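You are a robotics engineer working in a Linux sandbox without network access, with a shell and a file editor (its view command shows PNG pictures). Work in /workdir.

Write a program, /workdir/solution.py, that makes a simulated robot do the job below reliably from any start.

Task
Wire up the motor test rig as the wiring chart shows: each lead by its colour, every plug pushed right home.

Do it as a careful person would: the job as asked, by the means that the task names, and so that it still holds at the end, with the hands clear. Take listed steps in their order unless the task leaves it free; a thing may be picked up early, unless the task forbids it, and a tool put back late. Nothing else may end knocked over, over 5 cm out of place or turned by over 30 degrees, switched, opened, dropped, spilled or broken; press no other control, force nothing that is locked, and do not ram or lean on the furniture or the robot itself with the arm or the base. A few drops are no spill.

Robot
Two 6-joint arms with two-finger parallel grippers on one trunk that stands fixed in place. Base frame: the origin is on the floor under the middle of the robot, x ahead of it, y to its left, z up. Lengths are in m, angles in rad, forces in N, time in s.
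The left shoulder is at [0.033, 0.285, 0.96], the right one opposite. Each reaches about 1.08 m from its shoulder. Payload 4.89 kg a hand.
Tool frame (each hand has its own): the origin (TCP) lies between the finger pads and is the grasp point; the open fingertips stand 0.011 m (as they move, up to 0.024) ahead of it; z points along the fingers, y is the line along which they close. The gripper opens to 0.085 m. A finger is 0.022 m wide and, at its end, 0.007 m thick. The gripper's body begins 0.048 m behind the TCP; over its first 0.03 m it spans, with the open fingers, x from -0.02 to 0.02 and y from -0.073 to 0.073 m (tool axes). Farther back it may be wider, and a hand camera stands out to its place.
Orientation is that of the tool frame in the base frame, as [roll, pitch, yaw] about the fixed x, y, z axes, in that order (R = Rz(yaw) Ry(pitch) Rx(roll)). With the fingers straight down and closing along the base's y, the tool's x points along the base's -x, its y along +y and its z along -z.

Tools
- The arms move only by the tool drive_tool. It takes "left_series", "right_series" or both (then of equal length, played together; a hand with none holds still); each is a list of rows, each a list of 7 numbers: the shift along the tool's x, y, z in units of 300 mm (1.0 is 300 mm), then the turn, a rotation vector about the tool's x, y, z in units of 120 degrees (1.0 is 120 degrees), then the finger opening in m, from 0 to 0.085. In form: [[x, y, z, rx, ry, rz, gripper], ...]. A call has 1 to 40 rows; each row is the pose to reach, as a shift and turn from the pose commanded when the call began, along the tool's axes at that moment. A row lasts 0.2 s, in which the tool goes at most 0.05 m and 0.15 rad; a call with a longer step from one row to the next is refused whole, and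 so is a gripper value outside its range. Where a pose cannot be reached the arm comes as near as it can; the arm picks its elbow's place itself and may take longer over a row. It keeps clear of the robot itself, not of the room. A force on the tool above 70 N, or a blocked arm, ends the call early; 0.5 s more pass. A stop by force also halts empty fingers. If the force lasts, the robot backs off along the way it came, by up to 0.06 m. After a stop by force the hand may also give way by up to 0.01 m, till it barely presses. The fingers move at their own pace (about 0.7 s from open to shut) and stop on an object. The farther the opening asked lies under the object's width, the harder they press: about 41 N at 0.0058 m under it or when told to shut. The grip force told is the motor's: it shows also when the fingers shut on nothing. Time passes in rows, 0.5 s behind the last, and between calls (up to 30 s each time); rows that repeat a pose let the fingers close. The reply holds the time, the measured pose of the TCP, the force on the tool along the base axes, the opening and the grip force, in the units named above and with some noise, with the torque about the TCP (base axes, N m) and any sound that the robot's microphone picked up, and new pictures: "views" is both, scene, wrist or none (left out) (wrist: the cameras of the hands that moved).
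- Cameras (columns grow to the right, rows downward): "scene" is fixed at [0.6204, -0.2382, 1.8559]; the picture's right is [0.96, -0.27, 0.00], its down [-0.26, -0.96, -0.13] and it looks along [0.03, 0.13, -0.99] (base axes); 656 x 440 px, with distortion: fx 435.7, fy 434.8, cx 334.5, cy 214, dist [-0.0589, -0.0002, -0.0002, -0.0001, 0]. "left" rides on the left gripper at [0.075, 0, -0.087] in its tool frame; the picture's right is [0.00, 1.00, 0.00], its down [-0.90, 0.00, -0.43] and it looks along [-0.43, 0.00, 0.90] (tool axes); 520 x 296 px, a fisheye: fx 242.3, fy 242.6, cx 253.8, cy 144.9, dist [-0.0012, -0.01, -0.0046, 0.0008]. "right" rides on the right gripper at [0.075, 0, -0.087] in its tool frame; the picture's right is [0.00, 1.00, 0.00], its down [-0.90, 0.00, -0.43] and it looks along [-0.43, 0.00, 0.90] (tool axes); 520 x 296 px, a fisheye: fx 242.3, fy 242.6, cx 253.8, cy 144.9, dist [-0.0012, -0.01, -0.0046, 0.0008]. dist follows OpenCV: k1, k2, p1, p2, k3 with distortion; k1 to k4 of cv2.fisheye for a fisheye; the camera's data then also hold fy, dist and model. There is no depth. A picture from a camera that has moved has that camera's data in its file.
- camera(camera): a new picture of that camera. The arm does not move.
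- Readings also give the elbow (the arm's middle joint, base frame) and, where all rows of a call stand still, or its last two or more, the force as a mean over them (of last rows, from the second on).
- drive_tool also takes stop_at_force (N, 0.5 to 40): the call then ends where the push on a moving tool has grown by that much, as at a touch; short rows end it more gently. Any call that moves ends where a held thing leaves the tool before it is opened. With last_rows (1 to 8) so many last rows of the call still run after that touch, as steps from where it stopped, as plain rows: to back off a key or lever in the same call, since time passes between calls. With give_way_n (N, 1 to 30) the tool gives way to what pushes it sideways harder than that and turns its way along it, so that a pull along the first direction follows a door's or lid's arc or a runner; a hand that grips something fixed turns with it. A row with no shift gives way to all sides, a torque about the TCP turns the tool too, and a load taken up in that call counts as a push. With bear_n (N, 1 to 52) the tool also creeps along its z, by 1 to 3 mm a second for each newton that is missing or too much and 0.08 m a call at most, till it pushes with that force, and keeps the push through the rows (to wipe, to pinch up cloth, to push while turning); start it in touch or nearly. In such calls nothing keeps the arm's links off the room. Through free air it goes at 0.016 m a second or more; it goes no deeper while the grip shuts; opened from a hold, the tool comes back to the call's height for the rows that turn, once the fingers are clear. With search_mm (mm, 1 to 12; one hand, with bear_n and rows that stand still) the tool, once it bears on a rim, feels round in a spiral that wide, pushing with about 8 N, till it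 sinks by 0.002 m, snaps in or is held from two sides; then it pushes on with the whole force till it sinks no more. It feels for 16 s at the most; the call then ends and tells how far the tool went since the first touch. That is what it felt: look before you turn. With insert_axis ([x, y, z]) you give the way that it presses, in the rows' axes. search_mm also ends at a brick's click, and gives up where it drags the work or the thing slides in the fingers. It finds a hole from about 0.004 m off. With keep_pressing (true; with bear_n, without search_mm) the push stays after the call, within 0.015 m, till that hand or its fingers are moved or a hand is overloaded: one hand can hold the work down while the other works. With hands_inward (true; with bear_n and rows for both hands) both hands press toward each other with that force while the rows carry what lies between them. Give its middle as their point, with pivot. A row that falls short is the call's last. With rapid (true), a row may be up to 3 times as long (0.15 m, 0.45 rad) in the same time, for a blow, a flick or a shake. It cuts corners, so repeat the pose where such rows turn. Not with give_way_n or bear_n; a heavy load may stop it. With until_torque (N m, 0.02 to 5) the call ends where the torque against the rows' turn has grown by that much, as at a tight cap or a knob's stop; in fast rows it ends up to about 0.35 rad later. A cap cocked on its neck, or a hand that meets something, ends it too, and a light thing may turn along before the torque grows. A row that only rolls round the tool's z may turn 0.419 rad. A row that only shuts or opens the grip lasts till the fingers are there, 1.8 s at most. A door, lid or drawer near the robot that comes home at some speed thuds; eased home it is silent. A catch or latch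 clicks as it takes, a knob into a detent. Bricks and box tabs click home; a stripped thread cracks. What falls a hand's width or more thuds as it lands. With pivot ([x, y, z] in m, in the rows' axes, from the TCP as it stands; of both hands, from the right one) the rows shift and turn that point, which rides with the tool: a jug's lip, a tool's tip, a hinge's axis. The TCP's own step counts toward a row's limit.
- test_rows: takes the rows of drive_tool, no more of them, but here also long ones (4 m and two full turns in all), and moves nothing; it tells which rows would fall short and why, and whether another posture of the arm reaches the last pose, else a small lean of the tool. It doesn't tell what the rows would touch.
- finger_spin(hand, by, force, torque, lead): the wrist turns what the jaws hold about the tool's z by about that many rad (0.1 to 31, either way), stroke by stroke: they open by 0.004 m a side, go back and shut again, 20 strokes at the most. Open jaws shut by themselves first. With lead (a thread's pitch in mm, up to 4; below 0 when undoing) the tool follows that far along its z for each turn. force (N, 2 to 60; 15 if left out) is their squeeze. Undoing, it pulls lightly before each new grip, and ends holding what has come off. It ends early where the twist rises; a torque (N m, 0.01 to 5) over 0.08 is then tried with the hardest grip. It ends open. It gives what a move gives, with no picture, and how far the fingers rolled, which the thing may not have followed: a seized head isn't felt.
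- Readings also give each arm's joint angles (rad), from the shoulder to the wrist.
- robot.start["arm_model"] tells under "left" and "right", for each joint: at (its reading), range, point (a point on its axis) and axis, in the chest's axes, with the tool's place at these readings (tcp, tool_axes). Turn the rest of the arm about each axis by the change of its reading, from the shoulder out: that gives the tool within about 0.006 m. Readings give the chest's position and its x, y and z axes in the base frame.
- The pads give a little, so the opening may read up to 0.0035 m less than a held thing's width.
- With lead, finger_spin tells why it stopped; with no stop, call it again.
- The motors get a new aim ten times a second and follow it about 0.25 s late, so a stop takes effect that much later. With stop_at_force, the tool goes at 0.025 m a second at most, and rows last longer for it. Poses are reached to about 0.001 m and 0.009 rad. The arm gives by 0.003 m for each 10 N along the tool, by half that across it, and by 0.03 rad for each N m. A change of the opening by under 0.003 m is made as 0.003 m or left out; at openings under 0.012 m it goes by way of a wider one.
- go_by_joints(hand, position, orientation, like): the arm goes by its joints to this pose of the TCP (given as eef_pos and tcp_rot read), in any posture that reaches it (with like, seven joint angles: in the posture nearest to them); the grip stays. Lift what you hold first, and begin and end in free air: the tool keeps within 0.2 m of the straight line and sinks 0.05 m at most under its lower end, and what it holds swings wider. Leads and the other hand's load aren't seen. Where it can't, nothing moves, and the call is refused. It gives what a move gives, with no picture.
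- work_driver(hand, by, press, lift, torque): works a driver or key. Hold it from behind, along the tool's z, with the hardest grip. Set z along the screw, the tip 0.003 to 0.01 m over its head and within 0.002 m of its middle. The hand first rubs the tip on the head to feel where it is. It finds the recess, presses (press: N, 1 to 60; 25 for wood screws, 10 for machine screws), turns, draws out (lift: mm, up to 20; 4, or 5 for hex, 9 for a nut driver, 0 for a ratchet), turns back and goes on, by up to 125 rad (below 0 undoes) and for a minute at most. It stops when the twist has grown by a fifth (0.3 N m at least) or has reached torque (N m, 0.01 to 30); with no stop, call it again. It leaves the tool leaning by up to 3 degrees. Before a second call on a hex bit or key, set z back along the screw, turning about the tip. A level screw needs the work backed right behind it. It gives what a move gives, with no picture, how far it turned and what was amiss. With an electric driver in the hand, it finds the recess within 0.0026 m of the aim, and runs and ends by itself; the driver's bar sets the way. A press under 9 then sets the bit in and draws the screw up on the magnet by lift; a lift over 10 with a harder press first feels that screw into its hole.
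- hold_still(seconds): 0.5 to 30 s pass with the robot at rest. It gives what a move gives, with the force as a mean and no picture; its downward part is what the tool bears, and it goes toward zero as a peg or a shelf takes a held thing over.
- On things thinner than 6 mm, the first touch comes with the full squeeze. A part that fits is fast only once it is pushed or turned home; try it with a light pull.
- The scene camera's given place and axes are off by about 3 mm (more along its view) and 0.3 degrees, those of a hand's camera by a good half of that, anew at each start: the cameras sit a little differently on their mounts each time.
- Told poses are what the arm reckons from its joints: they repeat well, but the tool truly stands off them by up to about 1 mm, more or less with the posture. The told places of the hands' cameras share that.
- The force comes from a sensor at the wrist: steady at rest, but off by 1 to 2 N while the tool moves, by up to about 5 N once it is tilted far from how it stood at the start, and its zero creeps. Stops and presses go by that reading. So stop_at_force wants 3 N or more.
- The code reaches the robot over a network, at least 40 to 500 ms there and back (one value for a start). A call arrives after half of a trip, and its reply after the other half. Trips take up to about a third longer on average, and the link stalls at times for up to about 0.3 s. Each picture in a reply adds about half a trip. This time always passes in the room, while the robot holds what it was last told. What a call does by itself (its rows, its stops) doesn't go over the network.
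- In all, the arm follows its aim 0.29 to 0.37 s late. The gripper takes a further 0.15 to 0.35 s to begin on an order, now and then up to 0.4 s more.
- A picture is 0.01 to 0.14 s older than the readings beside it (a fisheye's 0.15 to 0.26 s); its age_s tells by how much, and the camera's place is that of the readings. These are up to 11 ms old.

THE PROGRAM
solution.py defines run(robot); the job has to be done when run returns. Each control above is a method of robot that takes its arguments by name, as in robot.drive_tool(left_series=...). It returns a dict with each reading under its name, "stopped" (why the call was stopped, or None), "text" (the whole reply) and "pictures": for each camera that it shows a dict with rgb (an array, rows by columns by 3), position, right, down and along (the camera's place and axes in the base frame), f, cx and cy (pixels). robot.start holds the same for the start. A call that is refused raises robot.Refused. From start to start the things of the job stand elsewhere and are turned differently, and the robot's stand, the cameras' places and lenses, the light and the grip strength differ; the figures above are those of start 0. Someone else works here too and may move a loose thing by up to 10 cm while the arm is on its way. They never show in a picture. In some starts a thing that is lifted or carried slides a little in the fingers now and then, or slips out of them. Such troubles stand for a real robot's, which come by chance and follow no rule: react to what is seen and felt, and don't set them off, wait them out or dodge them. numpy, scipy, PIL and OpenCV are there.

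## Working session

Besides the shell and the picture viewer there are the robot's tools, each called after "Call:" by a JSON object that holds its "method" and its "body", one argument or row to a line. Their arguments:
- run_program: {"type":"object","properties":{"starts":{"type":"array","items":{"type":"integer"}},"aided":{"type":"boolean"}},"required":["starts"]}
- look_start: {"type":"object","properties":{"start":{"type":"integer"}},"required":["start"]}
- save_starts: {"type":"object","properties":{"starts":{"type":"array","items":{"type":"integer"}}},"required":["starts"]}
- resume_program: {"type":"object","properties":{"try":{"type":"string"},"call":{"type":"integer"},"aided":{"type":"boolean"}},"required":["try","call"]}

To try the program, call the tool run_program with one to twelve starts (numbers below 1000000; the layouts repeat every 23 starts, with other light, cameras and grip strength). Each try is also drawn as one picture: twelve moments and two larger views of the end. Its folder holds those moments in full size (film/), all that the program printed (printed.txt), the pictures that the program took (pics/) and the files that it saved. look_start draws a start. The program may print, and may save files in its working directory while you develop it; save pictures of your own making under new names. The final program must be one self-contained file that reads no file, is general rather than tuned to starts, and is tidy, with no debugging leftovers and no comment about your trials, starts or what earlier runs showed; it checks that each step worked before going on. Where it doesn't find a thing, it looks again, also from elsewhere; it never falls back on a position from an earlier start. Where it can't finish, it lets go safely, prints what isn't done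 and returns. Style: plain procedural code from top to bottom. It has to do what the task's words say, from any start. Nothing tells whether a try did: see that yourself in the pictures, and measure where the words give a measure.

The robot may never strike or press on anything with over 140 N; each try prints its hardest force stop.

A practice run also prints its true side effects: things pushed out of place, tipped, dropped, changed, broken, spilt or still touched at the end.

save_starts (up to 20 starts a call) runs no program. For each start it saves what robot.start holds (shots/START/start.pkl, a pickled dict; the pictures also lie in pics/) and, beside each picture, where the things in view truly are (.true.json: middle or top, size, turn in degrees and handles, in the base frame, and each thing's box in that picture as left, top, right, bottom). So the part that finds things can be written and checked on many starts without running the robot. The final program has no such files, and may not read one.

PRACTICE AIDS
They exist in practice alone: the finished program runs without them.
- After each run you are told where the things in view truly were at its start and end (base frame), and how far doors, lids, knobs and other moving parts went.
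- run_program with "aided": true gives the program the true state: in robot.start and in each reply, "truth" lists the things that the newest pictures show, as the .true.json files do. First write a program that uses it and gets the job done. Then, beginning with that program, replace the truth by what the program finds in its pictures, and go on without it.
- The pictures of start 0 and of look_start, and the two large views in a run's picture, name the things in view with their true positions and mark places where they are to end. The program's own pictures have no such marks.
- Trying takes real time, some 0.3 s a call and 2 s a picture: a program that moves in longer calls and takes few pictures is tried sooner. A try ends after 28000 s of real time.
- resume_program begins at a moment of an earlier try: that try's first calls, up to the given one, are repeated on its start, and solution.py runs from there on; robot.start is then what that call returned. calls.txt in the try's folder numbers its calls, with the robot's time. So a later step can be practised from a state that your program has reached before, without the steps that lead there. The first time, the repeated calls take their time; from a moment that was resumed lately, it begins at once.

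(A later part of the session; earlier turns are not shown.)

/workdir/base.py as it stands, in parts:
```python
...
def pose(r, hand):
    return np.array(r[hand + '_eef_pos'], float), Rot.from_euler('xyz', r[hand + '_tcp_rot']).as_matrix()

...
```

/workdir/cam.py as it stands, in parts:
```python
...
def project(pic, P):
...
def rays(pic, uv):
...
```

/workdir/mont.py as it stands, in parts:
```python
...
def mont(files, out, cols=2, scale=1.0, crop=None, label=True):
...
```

Call:
{"method": "run_program", "body": {
  "starts": [13,14,15,16,17,18,19,20,21,22,23]
}}

```text
start 13: the program ran to its end; ended at 11 s after 5 calls; force stops 0; side effects: none; picture: runs/007_start13/film.png
truly, at the start (base frame, m): red lead middle [0.716, 0.328, 0.743]; red plug middle [0.841, 0.37, 0.747], turned -87.0 degrees; red plug middle [0.845, 0.298, 0.747], turned -87.0 degrees; yellow lead middle [0.662, 0.084, 0.743]; yellow plug middle [0.79, 0.053, 0.747], turned -119.0 degrees; yellow plug middle [0.755, -0.009, 0.747], turned -119.0 degrees; black lead middle [0.673, -0.103, 0.743]; black plug middle [0.798, -0.06, 0.747], turned -87.0 degrees; black plug middle [0.802, -0.132, 0.747], turned -87.0 degrees; green lead middle [0.649, -0.253, 0.743]; green plug middle [0.767, -0.196, 0.747], turned -80.0 degrees; green plug middle [0.78, -0.267, 0.747], turned -80.0 degrees; blue lead middle [0.649, -0.435, 0.743]; blue plug middle [0.772, -0.388, 0.747], turned -85.0 degrees; blue plug middle [0.778, -0.459, 0.747], turned -85.0 degrees
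truly, at the end (base frame, m): red lead middle [0.716, 0.328, 0.743]; red plug middle [0.841, 0.37, 0.747], turned -87.0 degrees; red plug middle [0.845, 0.298, 0.747], turned -87.0 degrees; yellow lead middle [0.662, 0.084, 0.743]; yellow plug middle [0.79, 0.053, 0.747], turned -119.0 degrees; yellow plug middle [0.755, -0.009, 0.747], turned -119.0 degrees; black lead middle [0.673, -0.103, 0.743]; black plug middle [0.798, -0.06, 0.747], turned -87.0 degrees; black plug middle [0.802, -0.132, 0.747], turned -87.0 degrees; green lead middle [0.649, -0.253, 0.743]; green plug middle [0.767, -0.196, 0.747], turned -80.0 degrees; green plug middle [0.78, -0.267, 0.747], turned -80.0 degrees; blue lead middle [0.649, -0.435, 0.743]; blue plug middle [0.772, -0.388, 0.747], turned -85.0 degrees; blue plug middle [0.778, -0.459, 0.747], turned -85.0 degrees; wiring chart middle [1.157, -0.106, 0.873], turned -87.0 degrees
top [0.6998, 0.1499, 1.02] [0.6999, -0.2999, 1.0201] None
chart [0.8002, 0.0997, 0.9994] [0.7995, -0.2499, 0.9994] None
over [0.6803, 0.1195, 0.9508] [0.6801, -0.27, 0.9503] None
close1 [0.79, 0.0005, 0.8694] [0.7905, -0.3803, 0.869] None
close2 [0.7898, 0.1503, 0.8703] [0.79, -0.2, 0.8707] None

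start 14: the program ran to its end; ended at 13 s after 5 calls; force stops 0; side effects: none; picture: runs/007_start14/film.png
truly, at the start (base frame, m): red lead middle [0.68, 0.301, 0.743]; red plug middle [0.811, 0.284, 0.747], turned -114.0 degrees; red plug middle [0.782, 0.217, 0.747], turned -114.0 degrees; yellow lead middle [0.659, 0.112, 0.743]; yellow plug middle [0.775, 0.171, 0.747], turned -78.0 degrees; yellow plug middle [0.791, 0.101, 0.747], turned -84.0 degrees; black lead middle [0.634, -0.02, 0.745]; black plug middle [0.761, 0.016, 0.747], turned -88.0 degrees; black plug middle [0.761, -0.059, 0.747], turned -91.0 degrees; green lead middle [0.612, -0.167, 0.742]; green plug middle [0.74, -0.198, 0.747], turned -116.0 degrees; green plug middle [0.704, -0.26, 0.747], turned -121.0 degrees; blue lead middle [0.691, -0.561, 0.743]; blue plug middle [0.768, -0.454, 0.747], turned -52.0 degrees; blue plug middle [0.813, -0.511, 0.747], turned -52.0 degrees
truly, at the end (base frame, m): red lead middle [0.68, 0.301, 0.743]; red plug middle [0.811, 0.284, 0.747], turned -114.0 degrees; red plug middle [0.782, 0.217, 0.747], turned -114.0 degrees; yellow lead middle [0.659, 0.112, 0.743]; yellow plug middle [0.775, 0.171, 0.747], turned -78.0 degrees; yellow plug middle [0.791, 0.101, 0.747], turned -84.0 degrees; black lead middle [0.634, -0.02, 0.745]; black plug middle [0.761, 0.016, 0.747], turned -88.0 degrees; black plug middle [0.761, -0.059, 0.747], turned -91.0 degrees; green lead middle [0.612, -0.167, 0.742]; green plug middle [0.74, -0.198, 0.747], turned -116.0 degrees; green plug middle [0.704, -0.26, 0.747], turned -121.0 degrees; blue lead middle [0.691, -0.561, 0.743]; blue plug middle [0.768, -0.454, 0.747], turned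 -52.0 degrees; blue plug middle [0.813, -0.511, 0.747], turned -52.0 degrees; wiring chart middle [1.145, -0.07, 0.873], turned -85.0 degrees
top [0.6997, 0.15, 1.0201] [0.7001, -0.2999, 1.02] None
chart [0.8001, 0.0991, 0.9999] [0.8003, -0.2497, 0.9998] None
over [0.6795, 0.1209, 0.95] [0.6797, -0.2704, 0.9504] None
close1 [0.7899, 0.0004, 0.8694] [0.7896, -0.3801, 0.8693] None
close2 [0.791, 0.1498, 0.8703] [0.7905, -0.1997, 0.8708] None

start 15: the program ran to its end; ended at 11 s after 5 calls; force stops 0; side effects: none; picture: runs/007_start15/film.png
truly, at the start (base frame, m): red lead middle [0.604, 0.195, 0.742]; red plug middle [0.719, 0.263, 0.747], turned -75.0 degrees; red plug middle [0.732, 0.193, 0.747], turned -76.0 degrees; yellow lead middle [0.65, 0.065, 0.744]; yellow plug middle [0.774, 0.113, 0.747], turned -82.0 degrees; yellow plug middle [0.779, 0.041, 0.747], turned -87.0 degrees; black lead middle [0.649, -0.102, 0.743]; black plug middle [0.765, -0.04, 0.747], turned -78.0 degrees; black plug middle [0.781, -0.11, 0.747], turned -78.0 degrees; green lead middle [0.675, -0.301, 0.743]; green plug middle [0.793, -0.24, 0.747], turned -79.0 degrees; green plug middle [0.807, -0.311, 0.747], turned -79.0 degrees; blue lead middle [0.667, -0.346, 0.744]; blue plug middle [0.793, -0.386, 0.747], turned -123.0 degrees; blue plug middle [0.753, -0.446, 0.747], turned -122.0 degrees
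truly, at the end (base frame, m): red lead middle [0.604, 0.195, 0.742]; red plug middle [0.719, 0.263, 0.747], turned -75.0 degrees; red plug middle [0.732, 0.193, 0.747], turned -76.0 degrees; yellow lead middle [0.65, 0.065, 0.744]; yellow plug middle [0.774, 0.113, 0.747], turned -82.0 degrees; yellow plug middle [0.779, 0.041, 0.747], turned -87.0 degrees; black lead middle [0.649, -0.102, 0.743]; black plug middle [0.765, -0.04, 0.747], turned -78.0 degrees; black plug middle [0.781, -0.11, 0.747], turned -78.0 degrees; green lead middle [0.675, -0.301, 0.743]; green plug middle [0.793, -0.24, 0.747], turned -79.0 degrees; green plug middle [0.807, -0.311, 0.747], turned -79.0 degrees; blue lead middle [0.667, -0.346, 0.744]; blue plug middle [0.793, -0.386, 0.747], turned -123.0 degrees; blue plug middle [0.753, -0.446, 0.747], turned -122.0 degrees; wiring chart middle [1.142, -0.154, 0.873], turned -93.0 degrees
top [0.6997, 0.15, 1.0199] [0.6998, -0.3001, 1.0202] None
chart [0.7998, 0.1006, 1.0002] [0.8, -0.2499, 1.0007] None
over [0.6806, 0.1195, 0.9498] [0.6806, -0.27, 0.9499] None
close1 [0.7901, 0.0002, 0.8698] [0.7895, -0.3801, 0.8688] None
close2 [0.7895, 0.1499, 0.87] [0.7902, -0.1993, 0.8702] None

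start 16: the program ran to its end; ended at 13 s after 5 calls; force stops 0; side effects: none; picture: runs/007_start16/film.png
truly, at the start (base frame, m): red lead middle [0.597, 0.189, 0.743]; red plug middle [0.689, 0.284, 0.747], turned -60.0 degrees; red plug middle [0.724, 0.221, 0.747], turned -59.0 degrees; yellow lead middle [0.648, 0.091, 0.744]; yellow plug middle [0.762, 0.159, 0.747], turned -76.0 degrees; yellow plug middle [0.78, 0.089, 0.747], turned -76.0 degrees; black lead middle [0.666, -0.083, 0.743]; black plug middle [0.797, -0.099, 0.747], turned -113.0 degrees; black plug middle [0.769, -0.166, 0.747], turned -113.0 degrees; green lead middle [0.675, -0.245, 0.743]; green plug middle [0.807, -0.237, 0.747], turned -102.0 degrees; green plug middle [0.791, -0.308, 0.747], turned -102.0 degrees; blue lead middle [0.615, -0.536, 0.742]; blue plug middle [0.712, -0.447, 0.747], turned -63.0 degrees; blue plug middle [0.744, -0.511, 0.747], turned -63.0 degrees
truly, at the end (base frame, m): red lead middle [0.597, 0.189, 0.743]; red plug middle [0.689, 0.284, 0.747], turned -60.0 degrees; red plug middle [0.724, 0.221, 0.747], turned -59.0 degrees; yellow lead middle [0.648, 0.091, 0.744]; yellow plug middle [0.762, 0.159, 0.747], turned -76.0 degrees; yellow plug middle [0.78, 0.089, 0.747], turned -76.0 degrees; black lead middle [0.666, -0.083, 0.743]; black plug middle [0.797, -0.099, 0.747], turned -113.0 degrees; black plug middle [0.769, -0.166, 0.747], turned -113.0 degrees; green lead middle [0.675, -0.245, 0.743]; green plug middle [0.807, -0.237, 0.747], turned -102.0 degrees; green plug middle [0.791, -0.308, 0.747], turned -102.0 degrees; blue plug middle [0.712, -0.447, 0.747], turned -63.0 degrees; blue plug middle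 [0.744, -0.511, 0.747], turned -63.0 degrees; wiring chart middle [1.126, -0.05, 0.873], turned -90.0 degrees
top [0.6994, 0.1495, 1.0197] [0.6998, -0.3003, 1.0199] None
chart [0.8005, 0.1004, 1.0001] [0.8, -0.2492, 1.0003] None
over [0.6803, 0.1209, 0.9497] [0.6799, -0.2703, 0.9505] None
close1 [0.789, -0.0003, 0.8698] [0.7906, -0.3802, 0.8696] None
close2 [0.7906, 0.15, 0.8696] [0.7889, -0.2, 0.8698] None

start 17: the program ran to its end; ended at 11 s after 5 calls; force stops 0; side effects: none; picture: runs/007_start17/film.png
truly, at the start (base frame, m): red lead middle [0.638, 0.34, 0.743]; red plug middle [0.762, 0.296, 0.747], turned -126.0 degrees; red plug middle [0.72, 0.237, 0.747], turned -126.0 degrees; yellow lead middle [0.65, 0.047, 0.743]; yellow plug middle [0.752, 0.13, 0.747], turned -66.0 degrees; yellow plug middle [0.781, 0.064, 0.747], turned -66.0 degrees; black lead middle [0.688, -0.075, 0.743]; black plug middle [0.813, -0.033, 0.747], turned -87.0 degrees; black plug middle [0.816, -0.105, 0.747], turned -87.0 degrees; green lead middle [0.625, -0.216, 0.743]; green plug middle [0.747, -0.168, 0.747], turned -85.0 degrees; green plug middle [0.754, -0.24, 0.747], turned -85.0 degrees; blue lead middle [0.683, -0.457, 0.743]; blue plug middle [0.782, -0.371, 0.747], turned -65.0 degrees; blue plug middle [0.813, -0.436, 0.747], turned -65.0 degrees
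truly, at the end (base frame, m): red lead middle [0.638, 0.34, 0.743]; red plug middle [0.762, 0.296, 0.747], turned -126.0 degrees; red plug middle [0.72, 0.237, 0.747], turned -126.0 degrees; yellow lead middle [0.65, 0.047, 0.743]; yellow plug middle [0.752, 0.13, 0.747], turned -66.0 degrees; yellow plug middle [0.781, 0.064, 0.747], turned -66.0 degrees; black lead middle [0.688, -0.075, 0.743]; black plug middle [0.813, -0.033, 0.747], turned -87.0 degrees; black plug middle [0.816, -0.105, 0.747], turned -87.0 degrees; green lead middle [0.625, -0.216, 0.743]; green plug middle [0.747, -0.168, 0.747], turned -85.0 degrees; green plug middle [0.754, -0.24, 0.747], turned -85.0 degrees; blue lead middle [0.683, -0.457, 0.743]; blue plug middle [0.782, -0.371, 0.747], turned -65.0 degrees; blue plug middle [0.813, -0.436, 0.747], turned -65.0 degrees; wiring chart middle [1.15, 0.002, 0.873], turned -91.0 degrees
top [0.7006, 0.1499, 1.0196] [0.7005, -0.3001, 1.0199] None
chart [0.7996, 0.0998, 1.0005] [0.7996, -0.2494, 1.0002] None
over [0.6795, 0.1203, 0.9504] [0.6795, -0.2702, 0.9503] None
close1 [0.7894, -0.0007, 0.8692] [0.7901, -0.3805, 0.8701] None
close2 [0.7908, 0.1502, 0.8707] [0.7895, -0.1994, 0.87] None

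start 18: the program ran to its end; ended at 11 s after 5 calls; force stops 0; side effects: none; picture: runs/007_start18/film.png
truly, at the start (base frame, m): red lead middle [0.689, 0.3, 0.743]; red plug middle [0.82, 0.311, 0.747], turned -101.0 degrees; red plug middle [0.806, 0.241, 0.747], turned -101.0 degrees; yellow lead middle [0.675, 0.024, 0.743]; yellow plug middle [0.805, 0.047, 0.747], turned -96.0 degrees; yellow plug middle [0.798, -0.025, 0.747], turned -96.0 degrees; black lead middle [0.672, -0.142, 0.743]; black plug middle [0.801, -0.117, 0.747], turned -95.0 degrees; black plug middle [0.795, -0.189, 0.747], turned -95.0 degrees; green lead middle [0.656, -0.343, 0.743]; green plug middle [0.761, -0.263, 0.747], turned -69.0 degrees; green plug middle [0.787, -0.33, 0.747], turned -69.0 degrees; blue lead middle [0.713, -0.582, 0.742]; blue plug middle [0.805, -0.483, 0.747], turned -51.0 degrees; blue plug middle [0.85, -0.539, 0.747], turned -51.0 degrees
truly, at the end (base frame, m): red lead middle [0.689, 0.3, 0.743]; red plug middle [0.82, 0.311, 0.747], turned -101.0 degrees; red plug middle [0.806, 0.241, 0.747], turned -101.0 degrees; yellow lead middle [0.675, 0.024, 0.743]; yellow plug middle [0.805, 0.047, 0.747], turned -96.0 degrees; yellow plug middle [0.798, -0.025, 0.747], turned -96.0 degrees; black lead middle [0.672, -0.142, 0.743]; black plug middle [0.801, -0.117, 0.747], turned -95.0 degrees; black plug middle [0.795, -0.189, 0.747], turned -95.0 degrees; green lead middle [0.656, -0.343, 0.743]; green plug middle [0.761, -0.263, 0.747], turned -69.0 degrees; green plug middle [0.787, -0.33, 0.747], turned -69.0 degrees; blue lead middle [0.713, -0.582, 0.742]; blue plug middle [0.805, -0.483, 0.747], turned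 -51.0 degrees; blue plug middle [0.85, -0.539, 0.747], turned -51.0 degrees; wiring chart middle [1.15, -0.053, 0.873], turned -94.0 degrees
top [0.6996, 0.1501, 1.0197] [0.6998, -0.2999, 1.0199] None
chart [0.8004, 0.0995, 0.9997] [0.8005, -0.2497, 1.0004] None
over [0.6798, 0.1203, 0.9503] [0.6801, -0.2704, 0.95] None
close1 [0.7905, -0.0008, 0.8697] [0.7899, -0.3797, 0.869] None
close2 [0.7897, 0.151, 0.8709] [0.7897, -0.1999, 0.8706] None

start 19: the program ran to its end; ended at 12 s after 5 calls; force stops 0; side effects: none; picture: runs/007_start19/film.png
truly, at the start (base frame, m): red lead middle [0.67, 0.266, 0.743]; red plug middle [0.795, 0.306, 0.747], turned -88.0 degrees; red plug middle [0.798, 0.234, 0.747], turned -87.0 degrees; yellow lead middle [0.664, 0.164, 0.744]; yellow plug middle [0.796, 0.155, 0.747], turned -110.0 degrees; yellow plug middle [0.771, 0.088, 0.747], turned -111.0 degrees; black lead middle [0.671, -0.057, 0.743]; black plug middle [0.792, -0.001, 0.747], turned -81.0 degrees; black plug middle [0.8, -0.074, 0.747], turned -81.0 degrees; green lead middle [0.662, -0.205, 0.744]; green plug middle [0.792, -0.226, 0.747], turned -114.0 degrees; green plug middle [0.761, -0.291, 0.747], turned -115.0 degrees; blue lead middle [0.609, -0.542, 0.742]; blue plug middle [0.685, -0.434, 0.747], turned -51.0 degrees; blue plug middle [0.73, -0.49, 0.747], turned -51.0 degrees
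truly, at the end (base frame, m): red lead middle [0.67, 0.266, 0.743]; red plug middle [0.795, 0.306, 0.747], turned -88.0 degrees; red plug middle [0.798, 0.234, 0.747], turned -87.0 degrees; yellow lead middle [0.664, 0.164, 0.744]; yellow plug middle [0.796, 0.155, 0.747], turned -110.0 degrees; yellow plug middle [0.771, 0.088, 0.747], turned -111.0 degrees; black lead middle [0.671, -0.057, 0.743]; black plug middle [0.792, -0.001, 0.747], turned -81.0 degrees; black plug middle [0.8, -0.074, 0.747], turned -81.0 degrees; green lead middle [0.662, -0.205, 0.744]; green plug middle [0.792, -0.226, 0.747], turned -114.0 degrees; green plug middle [0.761, -0.291, 0.747], turned -115.0 degrees; blue lead middle [0.609, -0.542, 0.742]; blue plug middle [0.685, -0.434, 0.747], turned -51.0 degrees; blue plug middle [0.73, -0.49, 0.747], turned -51.0 degrees; wiring chart middle [1.134, -0.159, 0.873], turned -91.0 degrees
top [0.6999, 0.1497, 1.0201] [0.6997, -0.3, 1.0197] None
chart [0.8006, 0.1005, 0.9996] [0.8001, -0.2498, 1.0005] None
over [0.6797, 0.1202, 0.9498] [0.6805, -0.2701, 0.9498] None
close1 [0.7894, 0.0001, 0.8701] [0.7896, -0.3802, 0.8701] None
close2 [0.7908, 0.1494, 0.87] [0.7903, -0.1998, 0.8701] None

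start 20: the program ran to its end; ended at 12 s after 5 calls; force stops 0; side effects: none; picture: runs/007_start20/film.png
truly, at the start (base frame, m): red lead middle [0.646, 0.238, 0.743]; red plug middle [0.769, 0.286, 0.747], turned -85.0 degrees; red plug middle [0.776, 0.214, 0.747], turned -85.0 degrees; yellow lead middle [0.618, 0.018, 0.743]; yellow plug middle [0.724, 0.103, 0.747], turned -69.0 degrees; yellow plug middle [0.744, 0.032, 0.747], turned -64.0 degrees; black lead middle [0.687, -0.106, 0.744]; black plug middle [0.818, -0.071, 0.747], turned -84.0 degrees; black plug middle [0.811, -0.143, 0.747], turned -93.0 degrees; green lead middle [0.643, -0.255, 0.743]; green plug middle [0.773, -0.22, 0.747], turned -93.0 degrees; green plug middle [0.769, -0.291, 0.747], turned -97.0 degrees; blue lead middle [0.638, -0.338, 0.744]; blue plug middle [0.765, -0.374, 0.747], turned -122.0 degrees; blue plug middle [0.728, -0.436, 0.747], turned -121.0 degrees; radio tuning knob middle [0.531, 0.701, 0.906], turned to 0.0 degrees (shut 0.0, open 270.0)
truly, at the end (base frame, m): red lead middle [0.646, 0.238, 0.743]; red plug middle [0.769, 0.286, 0.747], turned -85.0 degrees; red plug middle [0.776, 0.214, 0.747], turned -85.0 degrees; yellow lead middle [0.618, 0.018, 0.743]; yellow plug middle [0.724, 0.103, 0.747], turned -69.0 degrees; yellow plug middle [0.744, 0.032, 0.747], turned -64.0 degrees; black lead middle [0.687, -0.106, 0.744]; black plug middle [0.818, -0.071, 0.747], turned -84.0 degrees; black plug middle [0.811, -0.143, 0.747], turned -93.0 degrees; green lead middle [0.643, -0.255, 0.743]; green plug middle [0.773, -0.22, 0.747], turned -93.0 degrees; green plug middle [0.769, -0.291, 0.747], turned -97.0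 degrees; blue lead middle [0.638, -0.338, 0.744]; blue plug middle [0.765, -0.374, 0.747], turned -122.0 degrees; blue plug middle [0.728, -0.436, 0.747], turned -121.0 degrees; wiring chart middle [1.144, -0.001, 0.873], turned -89.0 degrees
truly, parts that move: radio tuning knob turns from 0 (shut) to 270 (open) degrees: 0 at the start, 0 to 0 on the way, 0 at the end
top [0.7, 0.1497, 1.0202] [0.6996, -0.3001, 1.0197] None
chart [0.7999, 0.1, 0.9998] [0.8002, -0.2503, 1.0] None
over [0.6796, 0.1201, 0.9497] [0.6801, -0.2693, 0.9501] None
close1 [0.7904, -0.0001, 0.8697] [0.7894, -0.381, 0.8692] None
close2 [0.7906, 0.1503, 0.8702] [0.7904, -0.1999, 0.8705] None

start 21: the program ran to its end; ended at 15 s after 5 calls; force stops 0; side effects: none; picture: runs/007_start21/film.png
truly, at the start (base frame, m): red lead middle [0.681, 0.329, 0.743]; red plug middle [0.79, 0.403, 0.747], turned -71.0 degrees; red plug middle [0.813, 0.335, 0.747], turned -71.0 degrees; yellow lead middle [0.67, 0.19, 0.744]; yellow plug middle [0.802, 0.187, 0.747], turned -105.0 degrees; yellow plug middle [0.781, 0.118, 0.747], turned -107.0 degrees; black lead middle [0.656, -0.087, 0.745]; black plug middle [0.771, -0.008, 0.747], turned -70.0 degrees; black plug middle [0.796, -0.076, 0.747], turned -70.0 degrees; green lead middle [0.593, -0.127, 0.742]; green plug middle [0.723, -0.145, 0.747], turned -114.0 degrees; green plug middle [0.694, -0.211, 0.747], turned -114.0 degrees; blue lead middle [0.67, -0.227, 0.743]; blue plug middle [0.795, -0.271, 0.747], turned -125.0 degrees; blue plug middle [0.753, -0.33, 0.747], turned -125.0 degrees
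truly, at the end (base frame, m): red lead middle [0.681, 0.329, 0.743]; red plug middle [0.79, 0.403, 0.747], turned -71.0 degrees; red plug middle [0.813, 0.335, 0.747], turned -71.0 degrees; yellow lead middle [0.67, 0.19, 0.744]; yellow plug middle [0.802, 0.187, 0.747], turned -105.0 degrees; yellow plug middle [0.781, 0.118, 0.747], turned -107.0 degrees; black lead middle [0.656, -0.087, 0.745]; black plug middle [0.771, -0.008, 0.747], turned -70.0 degrees; black plug middle [0.796, -0.076, 0.747], turned -70.0 degrees; green lead middle [0.593, -0.127, 0.742]; green plug middle [0.723, -0.145, 0.747], turned -114.0 degrees; green plug middle [0.694, -0.211, 0.747], turned -114.0 degrees; blue lead middle [0.67, -0.227, 0.743]; blue plug middle [0.795, -0.271, 0.747], turned -125.0 degrees; blue plug middle [0.753, -0.33, 0.747], turned -125.0 degrees; wiring chart middle [1.132, -0.051, 0.873], turned -89.0 degrees
top [0.7001, 0.1501, 1.0197] [0.7002, -0.3001, 1.02] None
chart [0.7999, 0.0997, 1.0003] [0.8, -0.2495, 1.0002] None
over [0.6798, 0.1195, 0.9492] [0.6792, -0.2705, 0.9496] None
close1 [0.7896, 0.0002, 0.8701] [0.7901, -0.3804, 0.8698] None
close2 [0.7906, 0.1497, 0.8698] [0.7906, -0.1998, 0.8706] None

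start 22: the program ran to its end; ended at 13 s after 5 calls; force stops 0; side effects: none; picture: runs/007_start22/film.png
truly, at the start (base frame, m): red lead middle [0.66, 0.285, 0.743]; red plug middle [0.791, 0.278, 0.747], turned -109.0 degrees; red plug middle [0.768, 0.21, 0.747], turned -109.0 degrees; yellow lead middle [0.634, 0.129, 0.743]; yellow plug middle [0.766, 0.121, 0.747], turned -109.0 degrees; yellow plug middle [0.742, 0.053, 0.747], turned -109.0 degrees; black lead middle [0.64, -0.154, 0.743]; black plug middle [0.744, -0.06, 0.747], turned -63.0 degrees; black plug middle [0.777, -0.124, 0.747], turned -63.0 degrees; green lead middle [0.584, -0.187, 0.741]; green plug middle [0.714, -0.212, 0.747], turned -117.0 degrees; green plug middle [0.681, -0.276, 0.747], turned -117.0 degrees; blue lead middle [0.663, -0.479, 0.743]; blue plug middle [0.793, -0.455, 0.747], turned -95.0 degrees; blue plug middle [0.786, -0.526, 0.747], turned -95.0 degrees
truly, at the end (base frame, m): red lead middle [0.66, 0.285, 0.743]; red plug middle [0.791, 0.278, 0.747], turned -109.0 degrees; red plug middle [0.768, 0.21, 0.747], turned -109.0 degrees; yellow lead middle [0.634, 0.129, 0.743]; yellow plug middle [0.766, 0.121, 0.747], turned -109.0 degrees; yellow plug middle [0.742, 0.053, 0.747], turned -109.0 degrees; black lead middle [0.64, -0.154, 0.743]; black plug middle [0.744, -0.06, 0.747], turned -63.0 degrees; black plug middle [0.777, -0.124, 0.747], turned -63.0 degrees; green lead middle [0.584, -0.187, 0.741]; green plug middle [0.714, -0.212, 0.747], turned -117.0 degrees; green plug middle [0.681, -0.276, 0.747], turned -117.0 degrees; blue lead middle [0.663, -0.479, 0.743]; blue plug middle [0.793, -0.455, 0.747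], turned -95.0 degrees; blue plug middle [0.786, -0.526, 0.747], turned -95.0 degrees; wiring chart middle [1.141, -0.084, 0.873], turned -93.0 degrees
top [0.7001, 0.1499, 1.0198] [0.7001, -0.2997, 1.0195] None
chart [0.7998, 0.0999, 1.0002] [0.7995, -0.2501, 1.0003] None
over [0.6799, 0.1199, 0.9501] [0.68, -0.2704, 0.9505] None
close1 [0.7902, -0.0003, 0.8697] [0.7895, -0.3801, 0.8694] None
close2 [0.7905, 0.1499, 0.8705] [0.7902, -0.1992, 0.8699] None

start 23: the program ran to its end; ended at 13 s after 5 calls; force stops 0; side effects: none; picture: runs/007_start23/film.png
truly, at the start (base frame, m): red lead middle [0.614, 0.117, 0.742]; red plug middle [0.713, 0.205, 0.747], turned -64.0 degrees; red plug middle [0.744, 0.14, 0.747], turned -64.0 degrees; yellow lead middle [0.677, -0.08, 0.743]; yellow plug middle [0.77, 0.013, 0.747], turned -61.0 degrees; yellow plug middle [0.806, -0.049, 0.747], turned -60.0 degrees; black lead middle [0.678, -0.165, 0.744]; black plug middle [0.81, -0.172, 0.747], turned -109.0 degrees; black plug middle [0.786, -0.24, 0.747], turned -109.0 degrees; green lead middle [0.559, -0.318, 0.737]; green plug middle [0.678, -0.262, 0.747], turned -80.0 degrees; green plug middle [0.69, -0.333, 0.747], turned -80.0 degrees; blue lead middle [0.613, -0.43, 0.742]; blue plug middle [0.745, -0.433, 0.747], turned -107.0 degrees; blue plug middle [0.723, -0.502, 0.747], turned -107.0 degrees
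truly, at the end (base frame, m): red lead middle [0.614, 0.117, 0.742]; red plug middle [0.713, 0.205, 0.747], turned -64.0 degrees; red plug middle [0.744, 0.14, 0.747], turned -64.0 degrees; yellow lead middle [0.677, -0.08, 0.743]; yellow plug middle [0.77, 0.013, 0.747], turned -61.0 degrees; yellow plug middle [0.806, -0.049, 0.747], turned -60.0 degrees; black lead middle [0.678, -0.165, 0.744]; black plug middle [0.81, -0.172, 0.747], turned -109.0 degrees; black plug middle [0.786, -0.24, 0.747], turned -109.0 degrees; green lead middle [0.559, -0.318, 0.737]; green plug middle [0.678, -0.262, 0.747], turned -80.0 degrees; green plug middle [0.69, -0.333, 0.747], turned -80.0 degrees; blue lead middle [0.613, -0.43, 0.742]; blue plug middle [0.745, -0.433, 0.747], turned -107.0 degrees; blue plug middle [0.723, -0.502, 0.747], turned -107.0 degrees; wiring chart middle [1.155, -0.165, 0.873], turned -88.0 degrees
top [0.7001, 0.1496, 1.0196] [0.6997, -0.2997, 1.0197] None
chart [0.8001, 0.1004, 1.0005] [0.7999, -0.2503, 1.0001] None
over [0.6798, 0.1203, 0.9495] [0.68, -0.2694, 0.9507] None
close1 [0.7904, -0.0005, 0.8706] [0.7899, -0.381, 0.8695] None
close2 [0.7904, 0.1501, 0.87] [0.7894, -0.1994, 0.8698] None
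```

```bash
cd /workdir
cat > data.py <<'EOF'
import pickle, glob, json, numpy as np
def survey(s, n):
    d = glob.glob(f'/workdir/runs/00[567]_start{s}')[0]
    return pickle.load(open(f'{d}/{n}.pkl', 'rb'))
def plugs(s):
    th = {}
    for k in (s % 23, s % 23 + 23):
        for c in ['scene', 'left', 'right']:
            try: T = json.load(open(f'/workdir/shots/{k}/pics/000_{c}.true.json'))['things']
            except FileNotFoundError: continue
            for t in T:
                if 'plug' in t['name']: th[(t['name'], round(t['centre'][0], 2), round(t['centre'][1], 2))] = t
    out = []
    for t in th.values():
        y = np.radians(t['yaw'] + 90); a = np.array([np.cos(y), np.sin(y), 0])
        out.append((t['name'].split()[0], np.array(t['centre']) - 0.009 * a, y))
    return out
EOF
python3 - <<'EOF'
from data import *; from cam import *; from mont import *
ims=[]
for s in range(1,24):
    r=survey(s,'over')
    for h in ('left','right'):
        if (s+(h=='left'))%2: ims.append(r['pictures'][h]['rgb'][::-1,::-1,::-1][60:,:])
mont(ims,'tmp/a.png',4,0.7)
EOF
```

```text
(no output)
```

View /workdir/tmp/a.png

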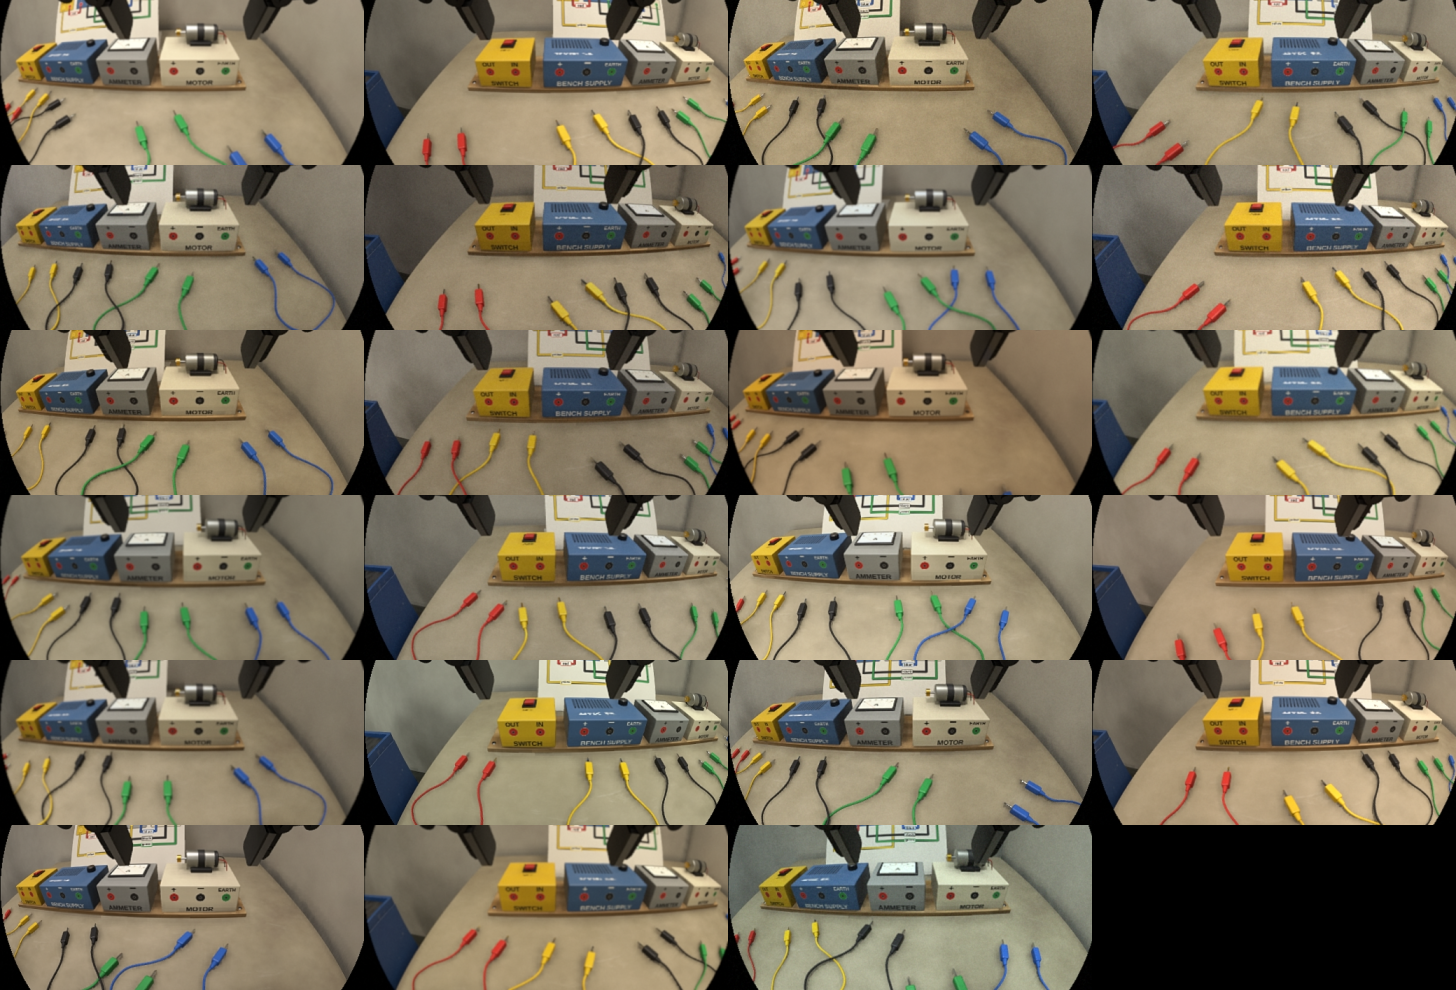

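```bash
cd /workdir; cat > t3.py <<'EOF'
from data import *; from cam import *
import collections
def balanced(pic):
    rgb = pic['rgb'].astype(np.float32) + 8
    ref = np.median(rgb[:170, 90:430].reshape(-1, 3), axis=0)
    return rgb / ref, ref
C = collections.defaultdict(list); refs=[]
for s in range(1,24):
  for n in ('top','over','close1','close2'):
    r = survey(s,n)
    for h in ('left','right'):
        pic = r['pictures'][h]; im, ref = balanced(pic)
        if n=='top': refs.append(ref)
        for col, p, y in plugs(s):
            u, v = project(pic, p + [0,0,0.003])
            if 60<u<460 and 5<v<160 and np.linalg.norm(p-pic['position'])<0.45:
                C[col].append(np.log(im[int(v+.5), int(u+.5)]))
print(np.percentile(refs,[0,50,100],axis=0))
np.set_printoptions(precision=2,suppress=True)
for c,v in C.items():
    v=np.array(v); f=np.c_[v.mean(1), v[:,0]-v[:,1], v[:,1]-v[:,2]]
    print(c,len(v),'lum',np.percentile(f[:,0],[1,10,50,90,99]),'r-g',np.percentile(f[:,1],[1,10,50,90,99]),'g-b',np.percentile(f[:,2],[1,10,50,90,99]))
EOF
python3 t3.py
```

```text
[[135.  122.   93. ]
 [164.  149.5 120. ]
 [211.  187.  150. ]]
red 105 lum [-0.97 -0.65 -0.46 -0.31 -0.11] r-g [0.76 0.89 1.03 1.1  1.14] g-b [-0.15 -0.11 -0.06 -0.03  0.04]
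black 217 lum [-1.32 -0.96 -0.76 -0.56 -0.21] r-g [-0.13 -0.09 -0.05 -0.02 -0.  ] g-b [-0.25 -0.2  -0.17 -0.13 -0.06]
green 142 lum [-0.71 -0.45 -0.24 -0.02  0.1 ] r-g [-0.99 -0.97 -0.89 -0.62 -0.48] g-b [0.19 0.28 0.41 0.46 0.5 ]
blue 121 lum [-0.77 -0.52 -0.29 -0.13 -0.02] r-g [-0.66 -0.62 -0.54 -0.44 -0.38] g-b [-0.78 -0.77 -0.73 -0.67 -0.63]
yellow 176 lum [-0.59 -0.21  0.04  0.23  0.37] r-g [-0.12 -0.02  0.06  0.1   0.11] g-b [0.53 0.74 1.08 1.35 1.47]
```

```bash
cd /workdir; cat > rig.py <<'EOF'
from cam import *
from scipy.optimize import least_squares
UP = np.array([0., 0., 1.])
RING_COLOURS = ['red', 'red', 'red', 'black', 'green', 'red', 'black', 'red', 'black', 'green']
RING_PLACES = np.array([0, 0.056, 0.147, 0.203, 0.259, 0.351, 0.407, 0.492, 0.547, 0.602])
HUES = {'red': (1.0, -0.05), 'green': (-0.85, 0.4), 'blue': (-0.54, -0.72), 'yellow': (0.06, 1.05)}

def heading(yaw):
    return np.array([np.cos(yaw), np.sin(yaw), 0.]), np.array([-np.sin(yaw), np.cos(yaw), 0.])

def logs(pic):
    if 'log' not in pic:
        rgb = pic['rgb'].astype(np.float32) + 8
        h, w = rgb.shape[:2]
        pic['log'] = np.log(rgb / np.median(rgb[:int(0.57 * h), w // 6:-w // 6].reshape(-1, 3), axis=0))
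    return pic['log']

def sample(pic, image, P):
    uv = project(pic, P).astype(np.float32)
    return cv2.remap(image, uv[..., 0], uv[..., 1], cv2.INTER_LINEAR, borderValue=(np.nan,) * 3)

def ring_blobs(pic):
    L = cv2.GaussianBlur(logs(pic), (0, 0), 0.8)
    rg, gb = L[..., 0] - L[..., 1], L[..., 1] - L[..., 2]
    out = {}
    for colour, mask in (('red', rg > 0.4), ('green', (rg < -0.3) & (gb > 0.05))):
        n, _, stats, centres = cv2.connectedComponentsWithStats(mask.astype(np.uint8))
        out[colour] = np.array([centres[i] for i in range(1, n) if 8 <= stats[i, 4] <= 900]).reshape(-1, 2)
    return out

def sockets_of(rig):
    return rig[:3] - np.outer(RING_PLACES, heading(rig[3])[1])

def guess_rig(pics):
    blobs = [ring_blobs(p) for p in pics]
    reds = [i for i, c in enumerate(RING_COLOURS) if c == 'red']
    best = (0, None)
    for pic, found in zip(pics, blobs):
        D = rays(pic, found['red'])
        D = D[D[:, 2] < -0.1]
        D = D / -D[:, 2:]
        for d1 in D:
            for d2 in D:
                if d1[1] <= d2[1]: continue
                yaw = np.arctan2(d2[0] - d1[0], d1[1] - d2[1])
                if abs(yaw) > 0.7: continue
                for a in reds:
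                    for b in reds:
                        if b <= a: continue
                        drop = (RING_PLACES[b] - RING_PLACES[a]) / np.linalg.norm(d1 - d2)
                        if not 0.05 < drop < 0.6: continue
                        rig = np.array([*(pic['position'] + drop * d1 + RING_PLACES[a] * heading(yaw)[1]), yaw])
                        score = 0
                        for p, f in zip(pics, blobs):
                            for uv, colour in zip(project(p, sockets_of(rig)), RING_COLOURS):
                                if len(f.get(colour, ())):
                                    score += max(0, 1 - (np.linalg.norm(f[colour] - uv, axis=1).min() / 5) ** 2)
                        if score > best[0]: best = (score, rig)
    return best

def peak(score):
    j, i = np.unravel_index(np.argmax(score), score.shape)
    out = []
    for line, k in ((score[j], i), (score[:, i], j)):
        if 0 < k < len(line) - 1:
            a, b, c = line[k - 1:k + 2]
            out.append(k + 0.5 * (a - c) / min(a - 2 * b + c, -1e-9))
        else:
            return None, 0
    return np.array(out), score[j, i]

def find_ring(pic, centre, yaw, reach=0.006):
    res = 0.0005
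    n = int((0.012 + reach) / res)
    g = np.arange(-n, n + 1) * res
    left = heading(yaw)[1]
    P = centre + g[None, :, None] * left + g[:, None, None] * UP
    patch = sample(pic, np.exp(logs(pic)), P)
    if np.isnan(patch).any(): return None
    r = np.hypot(g[None], g[:, None])
    face = np.median(patch[(r > 0.012) & (r < 0.016)], axis=0)
    ink = np.median(patch[(r > 0.003) & (r < 0.007)], axis=0) - face
    if np.linalg.norm(ink) < 0.1: return None
    share = np.clip((patch - face) @ ink / (ink @ ink), -0.2, 1.2).astype(np.float32)
    k = int(0.012 / res); rr = r[n - k:n + k + 1, n - k:n + k + 1]
    edge = np.where((rr > 0.006) & (rr < 0.012), np.clip((0.009 - rr) / 0.001, -1, 1), 0)
    edge = np.where(edge > 0, edge / edge[edge > 0].sum(), edge / -edge[edge < 0].sum()).astype(np.float32)
    at, score = peak(cv2.matchTemplate(share, edge, cv2.TM_CCORR))
    if score < 0.4: return None
    return centre + (at[0] - (n - k)) * res * left + (at[1] - (n - k)) * res * UP, score
EOF
cat > t4.py <<'EOF'
from data import *; from rig import *; import time
np.set_printoptions(precision=4,suppress=True,linewidth=200)
rigs={}; offs=[]
for s in range(1,24):
    t=time.time()
    r=survey(s,'over'); pics=[r['pictures'][h] for h in ('left','right')]
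    sc,rig=guess_rig(pics); t=time.time()-t
    allp=pics+[survey(s,n)['pictures'][h] for n in ('close1','close2') for h in ('left','right')]
    for it in range(2):
        obs=[]
        for k,p in enumerate(allp):
            for i,c in enumerate(sockets_of(rig)):
                d=c-p['position']
                if abs(d[1])>d[0]*0.9: continue
                f=find_ring(p,c,rig[3])
                if f is not None: obs.append((k,i,project(p,f[0]),f[1]))
        def res(x):
            S=x[:3]-np.outer(RING_PLACES+np.r_[0,x[4:13]],heading(x[3])[1])
            return np.concatenate([project(allp[k],S[i]+(x[13:16]/2 if k%2 else -x[13:16]/2))-uv for k,i,uv,_ in obs]+[x[4:]*30])
        o=least_squares(res,np.r_[rig,np.zeros(12)],loss='soft_l1',f_scale=0.5); rig=o.x[:4]
    rigs[s]=rig; offs.append(o.x[4:13])
    print(s,f'{sc:.1f} {t:.1f}s',rig,len(obs),f'rms {np.sqrt(np.mean(o.fun**2)):.2f} minsc {min(q[3] for q in obs):.2f}',(o.x[13:]*1000).round(1))
print(np.mean(offs,0)+RING_PLACES[1:],np.std(offs,0))
pickle.dump(rigs,open('rigs.pkl','wb'))
EOF
python3 t4.py
```

```text
1 13.8 0.1s [ 0.8615  0.2458  0.7924 -0.0003] 29 rms 0.25 minsc 0.51 [ 1.8 -2.6  0.2]
2 13.9 0.0s [0.8599 0.2465 0.7922 0.0001] 29 rms 0.21 minsc 0.53 [ 0.4 -0.7  0.2]
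3 12.2 0.0s [0.8603 0.2464 0.7919 0.0006] 29 rms 0.21 minsc 0.56 [-1.3 -3.3  3.9]
4 13.8 0.0s [0.8586 0.2468 0.7935 0.001 ] 29 rms 0.19 minsc 0.52 [ 2.2 -1.9 -1.6]
5 13.6 0.0s [0.8631 0.2451 0.7914 0.0005] 30 rms 0.13 minsc 0.52 [-1.8  0.5  1.9]
6 13.3 0.0s [0.8615 0.2467 0.7914 0.0002] 30 rms 0.34 minsc 0.55 [ 2.8 -3.3 -3.3]
7 12.5 0.1s [ 0.8605  0.2466  0.7906 -0.0036] 29 rms 0.35 minsc 0.52 [ 4.2 -3.1  1.5]
8 12.9 0.1s [0.8612 0.1996 0.7912 0.0006] 28 rms 0.22 minsc 0.57 [-2.   0.4  1. ]
9 12.9 0.0s [0.8615 0.2486 0.792  0.0032] 30 rms 0.29 minsc 0.53 [-0.4 -2.   1.5]
10 12.9 0.1s [0.8619 0.2495 0.791  0.0002] 29 rms 0.31 minsc 0.62 [ 8.  -0.9 -3.2]
11 12.4 0.1s [ 0.8608  0.2461  0.7942 -0.0022] 29 rms 0.33 minsc 0.52 [-0.9 -0.3  1.3]
12 12.6 0.0s [0.8598 0.2477 0.7926 0.0032] 30 rms 0.26 minsc 0.54 [ 2.2 -0.6 -1.7]
13 13.5 0.1s [0.8579 0.1977 0.7927 0.0049] 28 rms 0.23 minsc 0.53 [-4.9  0.7  4.3]
14 13.0 0.1s [ 0.8638  0.1979  0.791  -0.0011] 29 rms 0.28 minsc 0.54 [ 3.5  2.1 -0.9]
15 13.5 0.0s [0.8639 0.1974 0.7902 0.0007] 29 rms 0.15 minsc 0.56 [ 3.5 -0.2 -1.3]
16 10.7 0.0s [ 0.8623  0.1961  0.7918 -0.0047] 29 rms 0.26 minsc 0.57 [ 1.6 -0.4  3.2]
17 13.5 0.1s [0.8623 0.248  0.7911 0.0016] 30 rms 0.19 minsc 0.49 [1.5 1.1 0.3]
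18 13.1 0.1s [0.8597 0.1977 0.7922 0.0025] 28 rms 0.33 minsc 0.54 [-1.2  1.5 -0.5]
19 12.8 0.1s [0.8622 0.1978 0.7908 0.0002] 28 rms 0.27 minsc 0.55 [ 0.2 -1.5  2.1]
20 13.0 0.1s [ 0.8614  0.2493  0.7936 -0.0005] 30 rms 0.17 minsc 0.54 [ 3.1  2.8 -0.4]
21 13.3 0.1s [0.86   0.2456 0.7925 0.0014] 29 rms 0.34 minsc 0.56 [-0.9 -3.7 -2.4]
22 12.3 0.1s [ 0.861   0.1974  0.7905 -0.0015] 28 rms 0.23 minsc 0.52 [ 0.8  1.3 -0.1]
23 12.8 0.1s [ 0.8619  0.1474  0.7921 -0.0015] 29 rms 0.28 minsc 0.56 [ 2.1 -2.  -1. ]
[0.0559 0.1468 0.2027 0.2587 0.3496 0.4055 0.4905 0.5445 0.5985] [0.0001 0.0003 0.0004 0.0006 0.0008 0.0009 0.0008 0.0009 0.0009]
```

```bash
cd /workdir; cat > t5.py <<'EOF'
from data import *; from rig import *; from base import pose
ims=[]
for s in (2,10):
  for h in ('left','right'):
    r=survey(s,'chart'); pic=r['pictures'][h]; p,R=pose(r,h)
    K=5; im=cv2.resize(pic['rgb'],None,fx=K,fy=K,interpolation=cv2.INTER_CUBIC)
    for sg in (-1,1):
        w=0.0425*sg
        pts=np.array([[0.011,w+0.007*sg,0.011],[0.011,w,0.011],[-0.011,w,0.011],[-0.011,w,-0.02]])
        uv=(project(pic,p+pts@R.T)+.5)*K-.5
        cv2.polylines(im,[uv.round().astype(np.int32)],False,(0,255,0),1)
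    ims.append(np.hstack([im[165*K:260*K,125*K:195*K],im[165*K:260*K,315*K:385*K]]))
cv2.imwrite('tmp/a.png',np.vstack([np.hstack(ims[:2]),np.hstack(ims[2:])])[...,::-1])
EOF
python3 t5.py
```

```text
(no output)
```

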